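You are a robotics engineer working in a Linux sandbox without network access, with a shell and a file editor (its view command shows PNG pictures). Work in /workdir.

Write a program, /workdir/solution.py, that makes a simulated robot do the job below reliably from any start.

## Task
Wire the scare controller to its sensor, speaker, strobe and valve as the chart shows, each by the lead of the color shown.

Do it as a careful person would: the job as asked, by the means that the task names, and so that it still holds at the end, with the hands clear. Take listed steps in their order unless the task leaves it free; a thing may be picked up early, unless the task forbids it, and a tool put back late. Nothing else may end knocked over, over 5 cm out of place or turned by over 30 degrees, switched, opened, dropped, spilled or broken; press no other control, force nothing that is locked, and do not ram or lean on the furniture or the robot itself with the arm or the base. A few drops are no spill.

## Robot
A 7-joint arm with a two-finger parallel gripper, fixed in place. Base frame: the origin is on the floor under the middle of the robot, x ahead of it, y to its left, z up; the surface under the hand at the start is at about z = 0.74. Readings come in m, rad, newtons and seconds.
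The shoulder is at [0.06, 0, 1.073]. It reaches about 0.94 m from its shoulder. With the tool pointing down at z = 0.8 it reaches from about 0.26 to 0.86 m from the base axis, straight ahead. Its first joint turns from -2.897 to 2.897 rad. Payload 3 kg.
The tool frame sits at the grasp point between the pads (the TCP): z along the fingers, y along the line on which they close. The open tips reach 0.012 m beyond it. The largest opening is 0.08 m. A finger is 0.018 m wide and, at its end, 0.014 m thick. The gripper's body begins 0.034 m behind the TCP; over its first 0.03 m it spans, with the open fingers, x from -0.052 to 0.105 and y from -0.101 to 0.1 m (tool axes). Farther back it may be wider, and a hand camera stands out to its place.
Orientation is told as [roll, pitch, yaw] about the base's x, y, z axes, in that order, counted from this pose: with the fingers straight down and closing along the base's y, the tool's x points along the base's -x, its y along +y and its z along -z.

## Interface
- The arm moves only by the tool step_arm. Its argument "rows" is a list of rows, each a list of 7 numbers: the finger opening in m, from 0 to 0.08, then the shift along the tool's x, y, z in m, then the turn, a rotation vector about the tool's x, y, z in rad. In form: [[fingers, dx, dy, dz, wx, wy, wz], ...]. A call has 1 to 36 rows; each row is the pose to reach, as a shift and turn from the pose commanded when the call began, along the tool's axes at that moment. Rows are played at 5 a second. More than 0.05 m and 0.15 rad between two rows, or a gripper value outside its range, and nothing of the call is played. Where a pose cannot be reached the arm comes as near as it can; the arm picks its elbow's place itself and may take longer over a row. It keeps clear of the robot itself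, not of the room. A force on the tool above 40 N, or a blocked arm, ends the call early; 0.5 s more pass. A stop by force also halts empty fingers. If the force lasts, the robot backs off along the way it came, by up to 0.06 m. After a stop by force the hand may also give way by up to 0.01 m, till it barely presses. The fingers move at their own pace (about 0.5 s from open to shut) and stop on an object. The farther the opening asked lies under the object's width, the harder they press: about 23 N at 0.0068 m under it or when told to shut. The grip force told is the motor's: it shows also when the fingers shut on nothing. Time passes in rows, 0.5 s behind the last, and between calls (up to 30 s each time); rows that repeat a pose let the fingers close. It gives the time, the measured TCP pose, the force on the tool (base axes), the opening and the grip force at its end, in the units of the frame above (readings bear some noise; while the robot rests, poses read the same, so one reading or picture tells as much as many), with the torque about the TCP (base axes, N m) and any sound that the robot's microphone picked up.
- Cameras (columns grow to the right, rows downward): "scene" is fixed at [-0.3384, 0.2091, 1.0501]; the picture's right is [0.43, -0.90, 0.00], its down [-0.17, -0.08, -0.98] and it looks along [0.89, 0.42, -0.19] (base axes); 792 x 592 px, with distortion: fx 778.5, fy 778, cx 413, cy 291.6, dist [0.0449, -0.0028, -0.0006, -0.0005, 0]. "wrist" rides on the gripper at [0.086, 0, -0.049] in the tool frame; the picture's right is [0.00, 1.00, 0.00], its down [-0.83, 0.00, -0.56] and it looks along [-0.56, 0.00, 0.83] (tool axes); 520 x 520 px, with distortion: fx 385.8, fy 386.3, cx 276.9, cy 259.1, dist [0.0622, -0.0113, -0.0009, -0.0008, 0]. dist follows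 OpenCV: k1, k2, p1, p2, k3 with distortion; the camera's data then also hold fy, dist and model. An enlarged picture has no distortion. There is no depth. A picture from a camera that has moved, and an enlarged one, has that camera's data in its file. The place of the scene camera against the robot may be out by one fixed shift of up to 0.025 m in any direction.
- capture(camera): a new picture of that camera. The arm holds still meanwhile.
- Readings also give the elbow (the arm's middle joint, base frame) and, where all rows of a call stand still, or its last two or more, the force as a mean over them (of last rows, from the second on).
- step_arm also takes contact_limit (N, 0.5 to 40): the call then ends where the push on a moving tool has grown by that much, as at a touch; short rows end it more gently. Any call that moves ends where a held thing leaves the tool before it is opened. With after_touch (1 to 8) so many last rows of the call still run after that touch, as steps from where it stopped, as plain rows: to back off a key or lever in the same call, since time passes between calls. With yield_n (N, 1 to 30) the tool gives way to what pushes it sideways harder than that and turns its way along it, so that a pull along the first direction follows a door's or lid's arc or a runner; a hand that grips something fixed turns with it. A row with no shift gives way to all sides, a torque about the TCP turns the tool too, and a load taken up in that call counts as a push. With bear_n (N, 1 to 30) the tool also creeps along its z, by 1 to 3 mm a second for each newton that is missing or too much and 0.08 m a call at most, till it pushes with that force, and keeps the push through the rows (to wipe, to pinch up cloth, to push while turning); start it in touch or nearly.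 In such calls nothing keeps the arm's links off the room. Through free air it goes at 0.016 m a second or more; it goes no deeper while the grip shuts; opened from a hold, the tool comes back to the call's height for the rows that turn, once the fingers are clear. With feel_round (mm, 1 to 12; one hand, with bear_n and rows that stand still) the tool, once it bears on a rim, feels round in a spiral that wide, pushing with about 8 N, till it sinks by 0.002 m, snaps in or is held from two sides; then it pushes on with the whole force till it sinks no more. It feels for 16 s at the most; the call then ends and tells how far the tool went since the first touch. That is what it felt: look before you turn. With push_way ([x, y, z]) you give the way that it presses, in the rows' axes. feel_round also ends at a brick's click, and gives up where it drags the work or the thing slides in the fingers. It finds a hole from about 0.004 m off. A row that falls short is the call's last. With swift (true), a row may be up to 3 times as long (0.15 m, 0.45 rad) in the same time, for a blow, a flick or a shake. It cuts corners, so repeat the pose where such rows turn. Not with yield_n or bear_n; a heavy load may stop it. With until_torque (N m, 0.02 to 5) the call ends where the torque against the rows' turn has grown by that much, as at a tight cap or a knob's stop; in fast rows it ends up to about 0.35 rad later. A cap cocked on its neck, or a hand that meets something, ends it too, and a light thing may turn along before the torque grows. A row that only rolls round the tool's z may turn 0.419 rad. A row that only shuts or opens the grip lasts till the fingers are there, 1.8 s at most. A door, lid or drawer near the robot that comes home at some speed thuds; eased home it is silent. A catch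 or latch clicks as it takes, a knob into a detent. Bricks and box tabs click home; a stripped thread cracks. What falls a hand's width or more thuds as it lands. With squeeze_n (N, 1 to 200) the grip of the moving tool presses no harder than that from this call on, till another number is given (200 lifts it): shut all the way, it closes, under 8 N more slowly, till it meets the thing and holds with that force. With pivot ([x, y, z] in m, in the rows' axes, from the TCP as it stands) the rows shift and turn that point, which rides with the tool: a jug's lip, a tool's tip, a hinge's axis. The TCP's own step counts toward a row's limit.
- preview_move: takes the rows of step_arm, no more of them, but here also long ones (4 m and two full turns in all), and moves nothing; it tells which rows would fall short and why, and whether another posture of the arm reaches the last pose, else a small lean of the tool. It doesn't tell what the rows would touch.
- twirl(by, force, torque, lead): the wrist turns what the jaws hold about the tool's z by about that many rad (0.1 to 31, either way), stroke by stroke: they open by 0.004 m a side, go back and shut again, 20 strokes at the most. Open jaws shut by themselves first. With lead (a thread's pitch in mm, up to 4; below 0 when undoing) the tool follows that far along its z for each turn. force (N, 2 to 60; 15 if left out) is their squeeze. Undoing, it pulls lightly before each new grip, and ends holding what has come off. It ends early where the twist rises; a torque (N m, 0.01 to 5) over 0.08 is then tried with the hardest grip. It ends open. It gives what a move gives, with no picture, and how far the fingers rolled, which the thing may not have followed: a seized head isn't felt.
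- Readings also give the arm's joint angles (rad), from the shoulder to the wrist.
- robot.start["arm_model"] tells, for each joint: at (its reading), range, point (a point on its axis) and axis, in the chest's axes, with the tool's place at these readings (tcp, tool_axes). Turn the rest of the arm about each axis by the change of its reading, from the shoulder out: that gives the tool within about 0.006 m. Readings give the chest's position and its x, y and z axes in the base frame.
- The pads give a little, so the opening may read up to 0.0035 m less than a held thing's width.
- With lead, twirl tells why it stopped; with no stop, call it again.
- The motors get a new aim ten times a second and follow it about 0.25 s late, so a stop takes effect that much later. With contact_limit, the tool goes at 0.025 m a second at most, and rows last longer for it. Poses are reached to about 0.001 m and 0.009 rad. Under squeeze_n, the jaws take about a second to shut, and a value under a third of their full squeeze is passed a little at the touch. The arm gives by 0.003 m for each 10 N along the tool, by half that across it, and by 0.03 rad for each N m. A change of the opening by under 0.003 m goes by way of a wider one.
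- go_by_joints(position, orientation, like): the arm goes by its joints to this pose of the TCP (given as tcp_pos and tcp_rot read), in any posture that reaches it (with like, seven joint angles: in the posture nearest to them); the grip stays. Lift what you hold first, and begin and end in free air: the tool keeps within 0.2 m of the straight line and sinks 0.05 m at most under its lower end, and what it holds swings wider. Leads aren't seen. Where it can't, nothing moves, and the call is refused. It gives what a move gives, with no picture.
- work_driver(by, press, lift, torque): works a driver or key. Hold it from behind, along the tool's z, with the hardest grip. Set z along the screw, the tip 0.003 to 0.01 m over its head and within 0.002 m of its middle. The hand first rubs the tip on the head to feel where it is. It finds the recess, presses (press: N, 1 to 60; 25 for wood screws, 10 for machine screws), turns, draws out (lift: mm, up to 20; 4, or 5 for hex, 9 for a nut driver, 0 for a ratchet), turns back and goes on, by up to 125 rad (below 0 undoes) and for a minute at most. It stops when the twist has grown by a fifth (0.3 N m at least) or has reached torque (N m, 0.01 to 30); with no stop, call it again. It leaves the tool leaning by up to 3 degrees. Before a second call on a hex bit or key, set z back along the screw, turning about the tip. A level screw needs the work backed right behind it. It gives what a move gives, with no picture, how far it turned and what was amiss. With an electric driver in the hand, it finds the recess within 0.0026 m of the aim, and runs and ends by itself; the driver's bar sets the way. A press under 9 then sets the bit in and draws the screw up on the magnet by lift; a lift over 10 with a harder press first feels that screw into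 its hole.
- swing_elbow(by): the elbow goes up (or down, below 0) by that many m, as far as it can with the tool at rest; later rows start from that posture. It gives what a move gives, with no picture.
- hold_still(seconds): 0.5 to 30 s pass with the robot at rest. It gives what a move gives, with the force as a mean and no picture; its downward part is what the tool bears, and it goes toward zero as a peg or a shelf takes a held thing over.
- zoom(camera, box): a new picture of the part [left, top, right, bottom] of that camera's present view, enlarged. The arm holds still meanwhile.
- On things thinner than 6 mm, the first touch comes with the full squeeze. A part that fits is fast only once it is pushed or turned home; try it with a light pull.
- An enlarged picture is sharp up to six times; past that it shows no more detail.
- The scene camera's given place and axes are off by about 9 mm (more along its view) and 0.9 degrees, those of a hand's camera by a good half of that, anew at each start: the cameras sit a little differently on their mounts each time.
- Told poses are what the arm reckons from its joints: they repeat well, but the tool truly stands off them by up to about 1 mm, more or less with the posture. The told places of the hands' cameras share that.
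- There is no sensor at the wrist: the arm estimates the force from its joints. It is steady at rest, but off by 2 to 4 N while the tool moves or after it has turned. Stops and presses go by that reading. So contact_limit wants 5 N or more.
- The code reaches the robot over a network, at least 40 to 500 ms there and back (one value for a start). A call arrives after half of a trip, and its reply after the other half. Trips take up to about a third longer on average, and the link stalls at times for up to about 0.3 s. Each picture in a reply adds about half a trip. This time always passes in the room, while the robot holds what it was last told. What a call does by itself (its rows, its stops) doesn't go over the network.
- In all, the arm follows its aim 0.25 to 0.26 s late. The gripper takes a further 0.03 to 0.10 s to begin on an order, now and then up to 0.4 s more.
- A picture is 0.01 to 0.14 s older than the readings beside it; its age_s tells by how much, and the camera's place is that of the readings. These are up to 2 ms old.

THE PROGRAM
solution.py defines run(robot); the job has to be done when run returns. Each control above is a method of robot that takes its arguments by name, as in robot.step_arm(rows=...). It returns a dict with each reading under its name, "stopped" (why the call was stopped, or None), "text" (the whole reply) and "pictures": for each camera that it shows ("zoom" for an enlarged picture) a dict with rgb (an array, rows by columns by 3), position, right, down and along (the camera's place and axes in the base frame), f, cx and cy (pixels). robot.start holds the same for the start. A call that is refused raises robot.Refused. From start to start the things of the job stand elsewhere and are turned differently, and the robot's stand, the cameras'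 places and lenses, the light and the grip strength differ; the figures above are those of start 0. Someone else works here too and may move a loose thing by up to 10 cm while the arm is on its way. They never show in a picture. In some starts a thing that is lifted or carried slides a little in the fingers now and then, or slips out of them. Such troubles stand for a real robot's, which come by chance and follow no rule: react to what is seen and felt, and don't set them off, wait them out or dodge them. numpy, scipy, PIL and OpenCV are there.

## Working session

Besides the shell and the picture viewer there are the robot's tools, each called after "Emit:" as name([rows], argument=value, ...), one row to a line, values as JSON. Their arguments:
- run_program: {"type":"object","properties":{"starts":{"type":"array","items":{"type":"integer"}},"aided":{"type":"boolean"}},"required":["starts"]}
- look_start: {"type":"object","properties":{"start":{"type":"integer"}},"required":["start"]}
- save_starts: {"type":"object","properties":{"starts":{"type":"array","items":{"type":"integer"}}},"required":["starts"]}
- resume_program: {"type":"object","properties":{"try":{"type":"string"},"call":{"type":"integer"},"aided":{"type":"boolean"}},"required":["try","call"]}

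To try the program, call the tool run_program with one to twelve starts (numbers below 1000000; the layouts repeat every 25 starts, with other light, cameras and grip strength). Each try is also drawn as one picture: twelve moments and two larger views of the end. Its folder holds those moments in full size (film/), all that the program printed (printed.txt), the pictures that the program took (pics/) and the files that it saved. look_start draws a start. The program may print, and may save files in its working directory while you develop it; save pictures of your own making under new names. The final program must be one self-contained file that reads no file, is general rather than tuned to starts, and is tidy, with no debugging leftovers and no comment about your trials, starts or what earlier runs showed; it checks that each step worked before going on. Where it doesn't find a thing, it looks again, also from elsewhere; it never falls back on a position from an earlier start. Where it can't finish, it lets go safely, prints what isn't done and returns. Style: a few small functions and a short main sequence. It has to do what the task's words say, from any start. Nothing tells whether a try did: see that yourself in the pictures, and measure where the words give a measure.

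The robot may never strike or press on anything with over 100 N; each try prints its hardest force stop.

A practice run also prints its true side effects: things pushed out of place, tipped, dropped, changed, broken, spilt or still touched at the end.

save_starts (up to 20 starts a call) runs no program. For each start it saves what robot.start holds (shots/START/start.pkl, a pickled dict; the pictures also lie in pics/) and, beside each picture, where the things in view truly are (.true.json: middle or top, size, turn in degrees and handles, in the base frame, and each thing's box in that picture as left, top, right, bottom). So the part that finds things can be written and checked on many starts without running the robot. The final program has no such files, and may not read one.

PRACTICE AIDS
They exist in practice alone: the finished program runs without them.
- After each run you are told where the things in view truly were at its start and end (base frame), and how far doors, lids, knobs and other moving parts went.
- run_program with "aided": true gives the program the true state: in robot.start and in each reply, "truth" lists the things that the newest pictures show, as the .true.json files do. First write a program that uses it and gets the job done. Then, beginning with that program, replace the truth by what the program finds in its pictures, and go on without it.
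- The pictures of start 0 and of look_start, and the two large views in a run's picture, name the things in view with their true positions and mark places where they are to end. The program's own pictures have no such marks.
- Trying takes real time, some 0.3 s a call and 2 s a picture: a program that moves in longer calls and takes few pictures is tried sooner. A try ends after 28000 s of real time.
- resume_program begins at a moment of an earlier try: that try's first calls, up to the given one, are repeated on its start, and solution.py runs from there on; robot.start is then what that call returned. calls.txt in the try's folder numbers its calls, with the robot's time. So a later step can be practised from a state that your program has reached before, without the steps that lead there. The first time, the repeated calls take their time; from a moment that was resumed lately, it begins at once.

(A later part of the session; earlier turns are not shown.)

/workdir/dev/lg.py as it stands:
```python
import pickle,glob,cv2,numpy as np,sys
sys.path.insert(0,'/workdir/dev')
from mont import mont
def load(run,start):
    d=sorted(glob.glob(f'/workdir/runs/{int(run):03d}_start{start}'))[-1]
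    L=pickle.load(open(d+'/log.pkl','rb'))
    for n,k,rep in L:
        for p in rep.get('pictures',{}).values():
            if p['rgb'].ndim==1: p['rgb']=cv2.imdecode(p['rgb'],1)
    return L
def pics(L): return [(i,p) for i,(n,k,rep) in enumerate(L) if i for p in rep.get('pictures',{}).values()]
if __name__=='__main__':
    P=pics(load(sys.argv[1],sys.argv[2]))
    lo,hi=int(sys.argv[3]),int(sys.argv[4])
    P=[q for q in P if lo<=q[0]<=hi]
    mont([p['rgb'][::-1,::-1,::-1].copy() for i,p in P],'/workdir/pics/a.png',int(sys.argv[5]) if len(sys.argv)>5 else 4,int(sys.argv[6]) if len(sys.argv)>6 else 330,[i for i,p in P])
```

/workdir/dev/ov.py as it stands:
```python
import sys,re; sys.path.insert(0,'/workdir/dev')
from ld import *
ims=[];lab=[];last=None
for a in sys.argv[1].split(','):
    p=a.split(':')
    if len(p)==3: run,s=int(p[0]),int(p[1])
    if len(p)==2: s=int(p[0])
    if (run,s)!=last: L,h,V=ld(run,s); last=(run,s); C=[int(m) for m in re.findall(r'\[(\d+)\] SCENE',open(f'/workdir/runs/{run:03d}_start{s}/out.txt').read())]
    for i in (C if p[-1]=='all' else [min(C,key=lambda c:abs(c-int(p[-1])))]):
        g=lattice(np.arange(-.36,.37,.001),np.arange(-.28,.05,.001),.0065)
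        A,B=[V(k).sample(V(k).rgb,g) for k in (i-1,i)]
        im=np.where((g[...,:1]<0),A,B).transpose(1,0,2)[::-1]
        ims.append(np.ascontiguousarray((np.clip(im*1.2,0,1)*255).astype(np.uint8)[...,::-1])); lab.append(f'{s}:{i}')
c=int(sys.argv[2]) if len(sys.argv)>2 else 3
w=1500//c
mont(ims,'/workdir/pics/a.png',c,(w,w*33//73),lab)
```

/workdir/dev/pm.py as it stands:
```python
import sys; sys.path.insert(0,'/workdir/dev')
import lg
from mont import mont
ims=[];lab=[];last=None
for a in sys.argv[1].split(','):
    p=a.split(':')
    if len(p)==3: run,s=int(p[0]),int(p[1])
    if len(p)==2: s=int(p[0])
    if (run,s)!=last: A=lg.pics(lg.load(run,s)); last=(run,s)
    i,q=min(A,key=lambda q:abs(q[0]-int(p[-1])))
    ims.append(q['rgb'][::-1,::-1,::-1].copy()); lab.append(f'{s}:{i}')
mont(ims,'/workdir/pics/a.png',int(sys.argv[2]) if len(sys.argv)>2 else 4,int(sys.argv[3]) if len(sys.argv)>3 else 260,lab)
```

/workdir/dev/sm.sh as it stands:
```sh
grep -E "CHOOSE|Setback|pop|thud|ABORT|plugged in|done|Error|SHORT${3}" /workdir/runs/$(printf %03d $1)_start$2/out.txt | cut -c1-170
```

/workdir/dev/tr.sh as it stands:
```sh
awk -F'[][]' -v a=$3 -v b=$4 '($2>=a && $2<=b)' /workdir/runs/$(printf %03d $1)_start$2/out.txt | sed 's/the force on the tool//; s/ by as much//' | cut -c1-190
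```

View /workdir/pics/a.png

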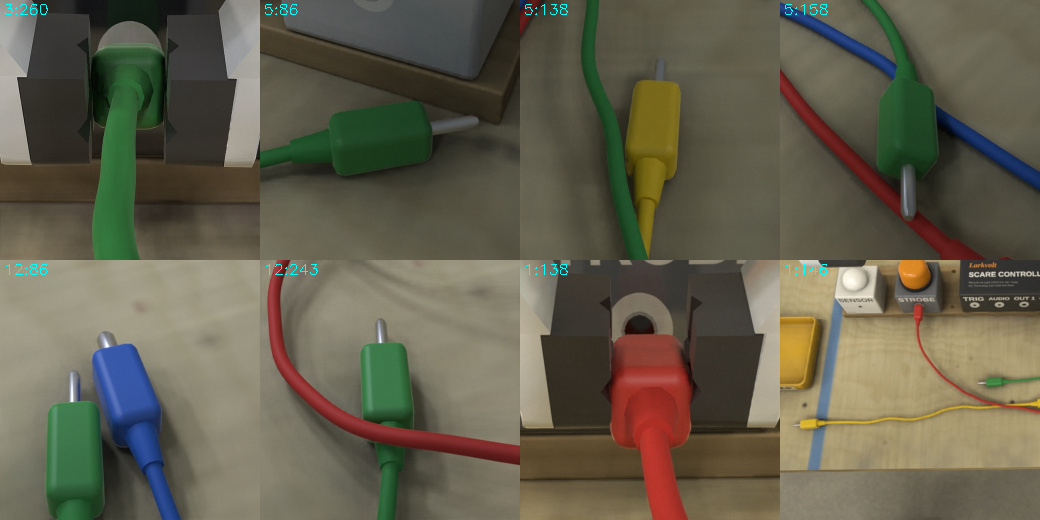

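```bash
cd /workdir; python3 dev/ov.py 13:3:all 4; cp pics/a.png pics/b.png; python3 dev/pm.py 13:13:20,22,24,0:281,2:219,225,7:243,282,9:260,11:150 5 290; sh dev/sm.sh 13 9 '|PUSH|fit green' | tail -22 | cut -c1-110; sh dev/sm.sh 13 11 '|PUSH|fit green' | sed -n 9,19p | cut -c1-110; sh dev/tr.sh 13 7 243 243;  sh dev/tr.sh 13 7 282 282; sh dev/tr.sh 13 2 217 225
```

```text
[249] PUSH True [-0.2  1.4 -0.2]
[256] CHOOSE green sides [ 125. -206.   16.] yaw -0 cost -1.32 SPEAKER [2, 1, 1, 1]
[258]   fit green [ 131.3 -207.2    4.8] hd -1 d [ 1.3 -1.2 -1.7] [ 0.3  0.6 -0.9]
[267]   fit green [149.1 -42.1  34.4] hd 92 d [ 2.6  0.6 -1.3] [0.1 5.8 1.4]
[270] PUSH False [  1.5 -10.6  -0.8]
[272]   fit green [150.8 -34.7  35.9] hd 90 d [-0.1  0.2 -0. ] [ 0.5 -1.6  0.5]
[276] PUSH False [  0.1 -11.   -0.2]
[278]   fit green [149.1 -34.4  38.2] hd 91 d [ 0.  0. -0.] [0.1 0.7 0.6]
[280] PUSH False [  0.3 -10.3  -0.8]
[282]   fit green [149.8 -34.6  33.4] hd 90 d [ 0.1  0.1 -0.1] [0.2 1.4 0.2]
[284] PUSH False [  0.3 -10.7   0.6]
[286]   fit green [152.4 -34.7  36.7] hd 90 d [-0.  -0.1  0.1] [ 0.2 -1.6 -0.1]
[288] PUSH False [  0.1 -10.7  -1. ]
[290]   fit green [147.9 -33.6  36.1] hd 90 d [ 0.  -0.1  0.1] [0.1 0.3 0.5]
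[294] PUSH False [ -0.8 -11.   -0.8]
[296]   fit green [149.8 -34.2  39.2] hd 90 d [-0.   0.2  0. ] [ 0.1 -0.8 -0.2]
[300] PUSH True [-0.7  2.4  0.9]
[307] CHOOSE green sides [-109. -208.   16.] yaw -170 cost -0.51 AUDIO [2, 1, 1, 2]
[309]   fit green [-114.1 -210.3    5.2] hd -167 d [ 0.4  1.3 -1.3] [-1.  -0.2  2.8]
[317]   fit green [-19.9 -43.8  35.1] hd 90 d [ 1.7  0.1 -0.2] [0.  0.7 0.1]
[319] PUSH True [ 0.1  1.9 -0.6]
[326] All four leads are plugged in.
[130] CHOOSE green sides [ 125. -125.   16.] yaw -0 cost -1.21 SPEAKER [1, 1, 3, 1]
[132]   fit green [ 131.1 -125.3    5.4] hd -1 d [ 1.1 -0.3 -1.1] [ 0.   0.1 -0.8]
[140]   fit green [149.3 -43.2  34.5] hd 90 d [ 2.3  0.3 -0.7] [ 0.2  7.2 -0.3]
[142] PUSH False [  0.6 -10.9  -0.9]
[144]   fit green [150.4 -33.6  35.9] hd 91 d [ 0.2 -0.1 -0.7] [-0.2 -0.1  0.1]
[147] PUSH False [  1.5 -10.7  -0.7]
[149]   fit green [150.5 -34.5  39.2] hd 90 d [-0.8  0.1  0.6] [ 0.2 -1.7 -0.1]
[153] PUSH False [-0.  -2.3 -1.5]
[155]   fit green [151.  -33.9  33.9] hd 90 d [ 1.  -0.4  0.8] [-0.1 -6.   0.1]
[158] PUSH True [-1.4  2.9 -0.7]
[165] CHOOSE green sides [-127. -142.   16.] yaw 170 cost -0.27 AUDIO [1, 1, 3, 1]
[243]   fit yellow [-60.8 -53.3  39.7] hd 91 d [-7.6 -0.2  4.4] [0.2 2.2 0.4]
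[243] Setback: the yellow plug has slid too far in the fingers
[282]   fit red [-149.5  -42.9   37.4] hd 90 d [-1.1 -0.   1.3] [-0.1 -4.9 -0.1]
[282] Setback: the red plug has slid too far in the fingers
[217]    mv [ 121.3 -167.8   79.7] yaw -4  F [0.0, -0.4, -1.5] w 0.0122  
[218]    mv [150.7 -80.3  80.5] yaw 90  F [2.3, -3.1, -1.2] w 0.0122  
[219]    mv [149.8 -49.4  44.6] yaw 90  F [2.6, -3.9, -0.7] w 0.0122  
[220]   fit green [149.1 -43.3  34.7] hd 90 d [ 1.3  0.7 -0.7] [0.2 8.3 0.1]
[221]    mv [150.5 -40.5  45.7] yaw 90  F [-2.0, 0.8, -0.7] w 0.0122  
[222]    mv [150.6 -40.3  44.2] yaw 90  F [1.5, 0.6, -0.3] w 0.0122  
[223]    mv [151.4 -32.5  44.6] yaw 90 row 11:  changed  F [-0.6, -2.4, 2.3] w 0.0122  
[223] PUSH False [  0.7 -12.   -0.2]
[224]    mv [150.6 -41.5  44.4] yaw 90  F [-0.5, 1.3, 0.0] w 0.0122  
[225] Setback: the green plug isn't where it was expected
```

View /workdir/pics/b.png

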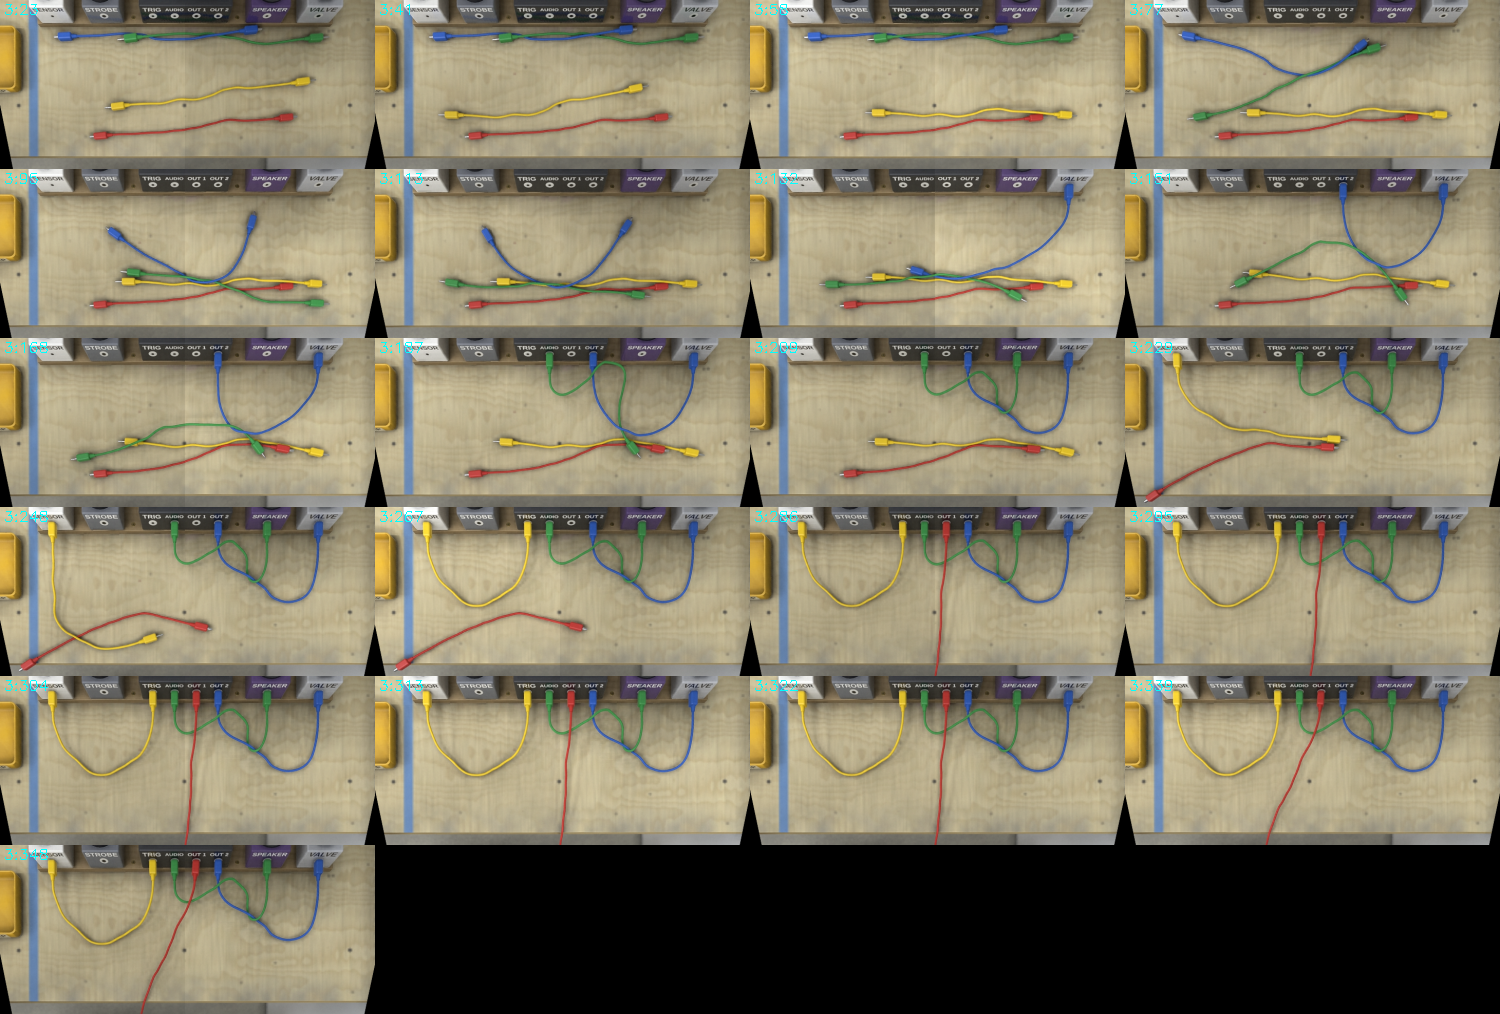

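View /workdir/pics/a.png

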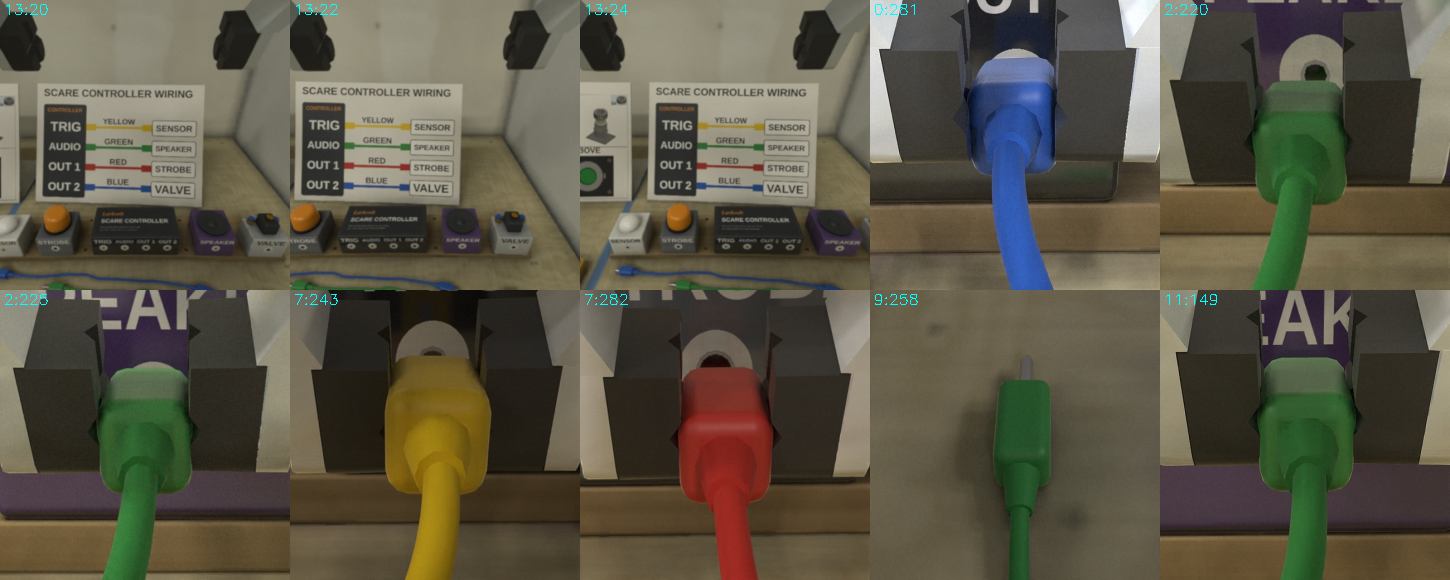

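```bash
cd /workdir && wc dev/sol.py && sed -n 1,420p dev/sol.py
```

```text
  880  5060 41280 dev/sol.py
"""Wire the scare controller to its four devices as the chart shows.

The hand camera finds the row of boxes and is calibrated on their jacks and on the finger pads.
From then on all places are in the row's frame: x along the boxes, y into them from their front
faces, z up from the table. Poses are 4 x 4 matrices; a plug's x axis points along its pin.
"""
from collections import Counter, namedtuple
from contextlib import suppress
from itertools import product

import cv2
import numpy as np
from scipy.optimize import least_squares
from scipy.spatial.transform import Rotation

TABLE_Z = 0.74
JACK_X = {"SENSOR": -0.245, "STROBE": -0.15, "TRIG": -0.06, "AUDIO": -0.02,
          "OUT 1": 0.02, "OUT 2": 0.06, "SPEAKER": 0.15, "VALVE": 0.245}
JACK_Z = 0.036
RINGED_JACKS = ("STROBE", "TRIG", "AUDIO", "OUT 1", "OUT 2", "SPEAKER")
# The chart's rows from the top: the two jacks, and the length of the pin that they take.
CHART_ROWS = ((("TRIG", "SENSOR"), 0.014), (("AUDIO", "SPEAKER"), 0.014),
              (("OUT 1", "STROBE"), 0.010), (("OUT 2", "VALVE"), 0.010))
# Hue and its tolerance in degrees, and the least saturation.
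LEAD_TINTS = {"yellow": (51, 11, 0.52), "green": (128, 42, 0.33),
              "red": (358, 20, 0.42), "blue": (225, 20, 0.52)}
SPEAKER_TINT, DOME_TINT = (285, 35, 0.25), (27, 10, 0.7)

BODY = np.array([0.013, 0.0065, 0.0065])  # half the size of a plug's body
BOOT_END = -0.023
LEAN = 18  # degrees that the hand leans back to stay clear of the boxes
GRASP_Z, CARRY_Z, HOVER_Z = 0.0158, 0.08, 0.11
LOOP_Y = -0.155  # a lead that is plugged in hangs out nearly so far
MAP_X, MAP_Y = np.arange(-0.42, 0.40, 0.001), np.arange(-0.30, 0.04, 0.001)
# What the hand keeps clear of, as blocks on the table: least x and y, greatest x, y and z.
TRAY, WALL = (-0.44, -0.135, -0.32, -0.005, 0.024), (0.38, -1, 1, 1, 1)
SOLIDS = (TRAY, WALL, (-0.285, -0.002, 0.285, 0.1, 0.012),  # plank
          (-0.276, 0, 0.276, 0.1, 0.065),  # boxes
          (-0.264, 0.011, -0.226, 0.1, 0.082),  # the sensor's dome
          (-0.168, 0.011, -0.132, 0.1, 0.095),  # the strobe's dome
          (0.228, 0.011, 0.262, 0.1, 0.09))  # the valve's coil
# How far a plug may be from where it is expected: three shifts and three turns, in its own axes.
ON_TABLE = np.array([0.004, 0.004, 0.001, 0.1, 0.04, 0.2])
IN_FINGERS = np.array([0.002, 0.001, 0.004, 0.02, 0.08, 0.01])

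Lead = namedtuple("Lead", "color jacks pin")
Plug = namedtuple("Plug", "lead pose")
Scene = namedtuple("Scene", "loose plugged masks clutter")
Step = namedtuple("Step", "aim grasp")
Grasp = namedtuple("Grasp", "cost hold pose plug")
# The ways to hold a lead: the opening, and the least and greatest width that the fingers then read.
Hold = namedtuple("Hold", "name opening least most")
HOLDS = SIDES, REVERSED, ENDS, CORD = (
    Hold("sides", 0.024, 0.011, 0.0137), Hold("sides, reversed", 0.024, 0.011, 0.0137),
    Hold("ends", 0.04, 0.011, 0.03), Hold("cord", 0.014, 0.0008, 0.005))


class Setback(Exception):
    """A step didn't work; the hand has to let go and look again."""


# ---------------------------------------------------------------- geometry

def make_pose(place=(0, 0, 0), rotvec=(0, 0, 0)):
    pose = np.eye(4)
    pose[:3, :3] = Rotation.from_rotvec(rotvec).as_matrix()
    pose[:3, 3] = place
    return pose


def flat_pose(place, yaw):
    return make_pose(place, (0, 0, np.radians(yaw)))


def tool_pose(place, yaw, lean=LEAN):
    """Fingers down and camera facing along yaw, leaning back."""
    return flat_pose(place, yaw) @ make_pose(rotvec=(0, np.radians(180 - lean), 0))


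def moved(pose, by):
    return make_pose(by) @ pose


def at_height(pose, z):
    return moved(pose, (0, 0, z - pose[2, 3]))


def apply(pose, points):
    return np.asarray(points) @ pose[:3, :3].T + pose[:3, 3]


def heading(vector):
    return np.degrees(np.arctan2(vector[1], vector[0]))


def rotvec_of(pose):
    return Rotation.from_matrix(pose[:3, :3]).as_rotvec()


def lattice(xs, ys, zs):
    return np.stack(np.meshgrid(xs, ys, zs, indexing="ij"), -1).squeeze()


def jack_place(jack):
    return np.array([JACK_X[jack], 0, JACK_Z])


inverse = np.linalg.inv
PLUG_CORE = lattice(np.linspace(-0.02, 0.01, 9), (-0.002, 0.002), 0)
FINGERS_DOWN = tool_pose((0, 0, 0), 0, lean=0)
CAMERA = make_pose((0.0858, 0, -0.0488), (0, -0.5972, 0)) @ flat_pose((0, 0, 0), 90)


# ---------------------------------------------------------------- camera and arm

class View:
    """A picture with its camera's pose."""

    def __init__(self, picture, gains=1.0):
        self.rgb = (picture["rgb"] * gains / 255).astype(np.float32)
        self.lens = np.array([[picture["f"], 0, picture["cx"]],
                              [0, picture.get("fy", picture["f"]), picture["cy"]], [0, 0, 1]])
        self.dist = np.array(picture.get("dist", np.zeros(5)), float)
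        self.told = np.eye(4)
        self.told[:3] = np.transpose([picture[k] for k in ("right", "down", "along", "position")])
        self.pose = self.told
        self.hsv = cv2.cvtColor(cv2.GaussianBlur(self.rgb, (0, 0), 0.8), cv2.COLOR_RGB2HSV)

    def pixels(self, points):
        local = apply(inverse(self.pose), points)
        x, y = (local[..., i] / np.maximum(local[..., 2], 1e-4) for i in (0, 1))
        k1, k2, p1, p2, k3 = self.dist
        r = np.minimum(x * x + y * y, 2)
        swell = 1 + r * (k1 + r * (k2 + r * k3))
        bent = np.stack([x * swell + 2 * p1 * x * y + p2 * (r + 2 * x * x),
                         y * swell + 2 * p2 * x * y + p1 * (r + 2 * y * y)], -1)
        return bent * self.lens.diagonal()[:2] + self.lens[:2, 2]

    def rays(self, pixels):
        flat = cv2.undistortPoints(np.array(pixels, float).reshape(-1, 1, 2), self.lens, self.dist)
        rays = np.c_[flat[:, 0], np.ones(len(flat))] @ self.pose[:3, :3].T
        return rays / np.linalg.norm(rays, axis=1, keepdims=True)

    def on_plane(self, pixels, axis, value):
        rays = self.rays(pixels)
        return self.pose[:3, 3] + rays * ((value - self.pose[axis, 3]) / rays[:, [axis]])

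    def sample(self, image, points):
        """The image's values at a grid of points in space; 0 where they are out of view."""
        return cv2.remap(image.astype(np.float32), self.pixels(points).astype(np.float32), None,
                         cv2.INTER_LINEAR)

    def mask(self, tint, paleness=1):
        hue, saturation, value = cv2.split(self.hsv)
        near = abs((hue - tint[0] + 180) % 360 - 180) < tint[1]
        return (near & (saturation * paleness > tint[2]) & (value * saturation > 0.04)).astype(np.uint8)


class Hand:
    """The arm, the gripper and the hand camera, in the frame self.origin."""

    def __init__(self, robot):
        self.robot, self.reading = robot, robot.start
        self.origin, self.mount_error, self.gains = np.eye(4), np.eye(4), np.ones(3)
        self.opening = 0.08
        self.heard = ""

    @property
    def pose(self):
        turn = Rotation.from_euler("xyz", self.reading["tcp_rot"]).as_rotvec()
        return inverse(self.origin) @ make_pose(self.reading["tcp_pos"], turn) @ FINGERS_DOWN

    @property
    def shoulder(self):
        start = self.robot.start
        return apply(inverse(self.origin),
                     np.add(start["chest position"], start["arm_model"]["point"][0]))

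    def wrist_turn(self, pose):
        """The tool's yaw, counted from the middle of the last joint's range."""
        return (heading(-pose[:3, 0]) - heading(pose[:3, 3] - self.shoulder) + 135) % 360 - 180

    def stretch(self, pose):
        """The share of the arm's length that the pose needs."""
        x, y, z = apply(inverse(pose), self.shoulder)
        return np.hypot(np.hypot(x, y) - 0.088, z + 0.207) / 0.719

    def reaches(self, pose):
        return self.stretch(pose) < 0.992 and abs(self.wrist_turn(pose)) < 145

    def play(self, steps, **options):
        """Run poses given from the commanded one; tell whether they ran to their end."""
        rows = [[self.opening, *step[:3, 3].tolist(), *rotvec_of(step).tolist()] for step in steps]
        self.reading = self.robot.step_arm(rows=rows, **options)
        self.heard += self.reading.get("heard", "")
        return not self.reading["stopped"]

    def path(self, goal, stride):
        """Steps along a straight line, turning the way round that the wrist allows."""
        start = self.pose
        way = goal[:3, 3] - start[:3, 3]
        yaw = heading(goal[:3, 0]) - heading(start[:3, 0])
        yaw += 360 * round((self.wrist_turn(goal) - self.wrist_turn(start) - yaw) / 360)
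        tilt = rotvec_of(inverse(flat_pose((0, 0, 0), yaw) @ start) @ goal)
        angle = np.radians(abs(yaw)) + np.linalg.norm(tilt)
        count = int(max(np.linalg.norm(way) / stride, angle / 0.14)) + 1
        level = moved(start, -start[:3, 3])
        return [inverse(level) @ flat_pose(way * t, yaw * t) @ level @ make_pose(rotvec=tilt * t)
                for t in np.linspace(0, 1, count + 1)[1:]]

    def travel(self, goal, stride=0.04, **options):
        """Go as near to the pose as the arm can; give the distance that is left."""
        steps = self.path(goal, stride)
        if not self.play((steps + steps[-1:])[:36], **options):
            raise Setback(self.reading["stopped"])
        if len(steps) > 36:
            self.play(self.path(goal, stride)[:36], **options)
        return np.linalg.norm((self.pose - goal)[:3, 3])

    def go(self, goal, stride=0.04):
        if self.travel(goal, stride) > 0.008:
            raise Setback("the arm doesn't reach there")

    def settle(self, goal, within):
        """Go gently and correct what is left."""
        for _ in range(3):
            if self.travel(goal, 0.015, contact_limit=12) < within:
                return

    def unwind(self, goal):
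        """Go to a pose in free air by the joints, setting the elbow upright."""
        pose = self.origin @ goal @ inverse(FINGERS_DOWN)
        turn = Rotation.from_matrix(pose[:3, :3]).as_euler("xyz")
        like = np.multiply(self.robot.start["joint angles"], (0, 1, 0, 1, 0, 1, 0))
        like[0] = np.radians(heading(pose[:3, 3] - apply(self.origin, self.shoulder)))
        like[6] = like[0] - turn[2]
        with suppress(self.robot.Refused):
            self.reading = self.robot.go_by_joints(
                position=pose[:3, 3].tolist(), orientation=turn.tolist(), like=like.tolist())

    def shift(self, by, **options):
        """Move slowly from the commanded pose, also while in touch."""
        way = self.pose[:3, :3].T @ by
        count = min(int(np.linalg.norm(way) / 0.0015) + 1, 34)
        return self.play([make_pose(way * min(i / count, 1)) for i in range(1, count + 2)], **options)

    def grip(self, opening):
        self.opening = opening
        self.play([np.eye(4)] * 3)
        return self.reading["grip_width"]

    def aim(self, target, distance, yaw=90, lean=0):
        """Go to where the camera looks at the target from that distance."""
        pose = tool_pose((0, 0, 0), yaw, lean)
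        pose = moved(pose, target - apply(pose @ CAMERA, (0, 0, distance)))
        short = self.travel(pose) > 0.01
        if pose[2, 3] > 0.4 and (short or abs(self.reading["joint angles"][2]) > 0.25):
            self.unwind(pose)

    def look(self, at=None, size=None):
        """A picture by the hand camera, or its enlarged part of that size around a point."""
        if at is None:
            return self.placed(self.robot.capture(camera="wrist")["pictures"]["wrist"])
        whole = View(self.robot.start["pictures"]["wrist"])
        whole.pose = self.pose @ CAMERA @ self.mount_error
        side = min(whole.rgb.shape[:2])
        half = int(min(whole.lens[0, 0] * size / apply(inverse(whole.pose), at)[2], side) / 2)
        u, v = np.clip(whole.pixels(at), half, side - half).astype(int).tolist()
        reply = self.robot.zoom(camera="wrist", box=[u - half, v - half, u + half, v + half])
        return self.placed(reply["pictures"]["zoom"])

    def placed(self, picture):
        view = View(picture, self.gains)
        view.pose = inverse(self.origin) @ view.told @ self.mount_error
        return view


# ---------------------------------------------------------------- the boxes and the chart

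def disk(width):
    return cv2.getStructuringElement(cv2.MORPH_ELLIPSE, (width, width))


def patches(view, tint, height):
    """The places of the larger patches of a tint, taken to be at that height."""
    mask = cv2.morphologyEx(view.mask(tint), cv2.MORPH_OPEN, disk(3))
    _, _, stats, middles = cv2.connectedComponentsWithStats(
        cv2.morphologyEx(mask, cv2.MORPH_CLOSE, disk(25)))
    for area, middle in zip(stats[1:, cv2.CC_STAT_AREA], middles[1:]):
        place = view.on_plane(middle, 2, height)[0]
        if np.sqrt(area) * apply(inverse(view.pose), place)[2] / view.lens[0, 0] > 0.022:
            yield place


def spot_row(view):
    """The row's rough pose from the purple speaker and the strobe's orange dome, or None."""
    for speaker, dome in product(patches(view, SPEAKER_TINT, TABLE_Z + 0.04),
                                 patches(view, DOME_TINT, TABLE_Z + 0.08)):
        if abs(np.linalg.norm((speaker - dome)[:2]) - JACK_X["SPEAKER"] + JACK_X["STROBE"]) < 0.045:
            middle = flat_pose((*(speaker + dome)[:2] / 2, TABLE_Z), heading(speaker - dome))
            return middle @ make_pose((0, -0.022, 0))
    return None


def find_row(hand):
    """Look for the row where the scene camera shows it, else all around the hand's start."""
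    seen = spot_row(View(hand.robot.start["pictures"]["scene"]))
    bearing = heading(hand.pose[:3, 3])
    guesses = [flat_pose((0, 0, TABLE_Z), bearing + turn - 90) @ make_pose((0, 0.7, 0))
               for turn in (0, 25, 50, -25, -50)]
    for row in guesses if seen is None else [seen] + guesses:
        for _ in range(2):
            hand.aim(apply(row, (0, -0.03, JACK_Z)), 0.48, heading(row[:3, 1]))
            row = spot_row(hand.look())
            if row is None:
                break
        else:
            return row
    raise Setback("the row of boxes isn't in sight")


def best_match(patch, template):
    """The score of the template's best place, and that place in cells from the patch's middle."""
    scores = cv2.matchTemplate(patch, cv2.GaussianBlur(template.astype(np.float32), (0, 0), 1),
                               cv2.TM_CCOEFF_NORMED)
    cell = np.unravel_index(scores.argmax(), scores.shape)
    return scores.max(), cell - (np.array(scores.shape) - 1) / 2


def find_rings(view, within):
    """Pairs of a jack's place and the pixel at which its light ring shows."""
    cell = 0.0002
    radius = np.hypot(*np.mgrid[-47:48, -47:48]) * cell
    span = np.arange(-47 - round(within / cell), 48 + round(within / cell)) * cell
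    for place in map(jack_place, RINGED_JACKS):
        patch = view.sample(view.rgb.mean(2), place + lattice(span, 0, span))
        score, (x, z) = best_match(patch, (radius > 0.003) & (radius < 0.0075))
        if score > 0.72 and patch.all():
            yield place, view.pixels(place + (x * cell, 0, z * cell))


def find_pads(hand, view):
    """Pairs of a dark finger pad's outer corner, in the tool's frame, and its pixel."""
    cell = 0.0001
    span = np.arange(-80, 81) * cell
    view.pose = CAMERA @ hand.mount_error
    for side in (-1, 1):
        corner = np.array([0.009, side * (hand.reading["grip_width"] / 2 + 0.009), 0.0095])
        patch = view.sample(view.rgb.max(2), corner + lattice(0, side * span, span))
        score, (y, z) = best_match(np.log(patch + 0.04), np.mgrid[-30:31, -30:31].max(0) > 0)
        if score > 0.85:
            yield corner, view.pixels(corner + (0, side * y * cell, z * cell))


def adjust(hand, rings, pads=()):
    """Fit the row's pose and the camera's mounting error to the marks seen so far."""
    rough = hand.origin

    def misses(x):
        hand.origin, hand.mount_error = rough @ make_pose(x[:3], (0, 0, x[3])), make_pose(x[4:7], x[7:])
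        parts = [x[4:7] * 60, x[7:] * 30, [(hand.origin[2, 3] - TABLE_Z) * 60]]
        for view, place, pixel in rings:
            view.pose = inverse(hand.origin) @ view.told @ hand.mount_error
            parts.append(view.pixels(place) - pixel)
        for view, place, pixel in pads:
            view.pose = CAMERA @ hand.mount_error
            parts.append((view.pixels(place) - pixel) * 2)
        return np.concatenate(parts)

    return misses(least_squares(misses, np.zeros(10), loss="soft_l1", x_scale=0.01).x)


def calibrate(hand):
    """Find the row exactly, with the camera's mounting error and its white balance."""
    rings = []
    for x, distance, yaw, lean in ((0, 0.42, 90, LEAN), (0, 0.3, 90, -5), (0.1, 0.26, 120, 5),
                                   (0.09, 0.17, 90, LEAN), (-0.1, 0.26, 60, 5),
                                   (-0.13, 0.2, 90, LEAN)):
        hand.aim((x, 0, JACK_Z), distance, yaw, lean)
        view = hand.look()
        rings += [(view, *mark) for mark in find_rings(view, 0.01 if rings else 0.019)]
        adjust(hand, rings)
    white = view.sample(view.rgb, jack_place("SENSOR") + lattice(
        np.linspace(0.011, 0.02, 10), 0, np.linspace(-0.012, 0, 10))).mean((0, 1))
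    if len(rings) < 12 or not white.all():
        raise Setback("the jacks aren't in sight")
    hand.gains = white.mean() / white
    hand.opening = 0.05
    for x in (0, 0.1, -0.1, 0.2):
        hand.go(tool_pose((x, -0.22, 0.12), 90, -15))
        view = hand.look()
        pads = [(view, *mark) for mark in find_pads(hand, view)]
        if len(pads) == 2 and np.median(abs(adjust(hand, rings, pads))) < 1:
            return
    raise Setback("the hand camera can't be calibrated")


def read_chart(hand):
    """The leads, by the order of the colored bars on the chart behind the boxes."""
    hand.opening = 0.08
    for x in (0, 0.08, -0.08):
        hand.aim((x, 0.22, 0.13), 0.55, lean=25)
        view, bars = hand.look(), []
        for color, tint in LEAD_TINTS.items():
            for outline in cv2.findContours(view.mask(tint), cv2.RETR_EXTERNAL, cv2.CHAIN_APPROX_NONE)[0]:
                points = view.on_plane(outline, 1, 0.22)
                length, _, height = np.ptp(points, axis=0)
                if length > max(0.08, 2 * height) and points[:, 2].min() > -0.04:
                    bars.append((points[:, 2].mean(), color))
        colors = [color for _, color in sorted(bars, reverse=True)]
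        if sorted(colors) == sorted(LEAD_TINTS):
            return [Lead(color, *row) for color, row in zip(colors, CHART_ROWS)]
    raise Setback("the chart can't be read")


# ---------------------------------------------------------------- plugs in pictures

def plug_distance(points):
    """The signed distance of points from a plug's rounded body, its boot and its cord."""
    beyond = abs(points) - BODY + 0.0022
```

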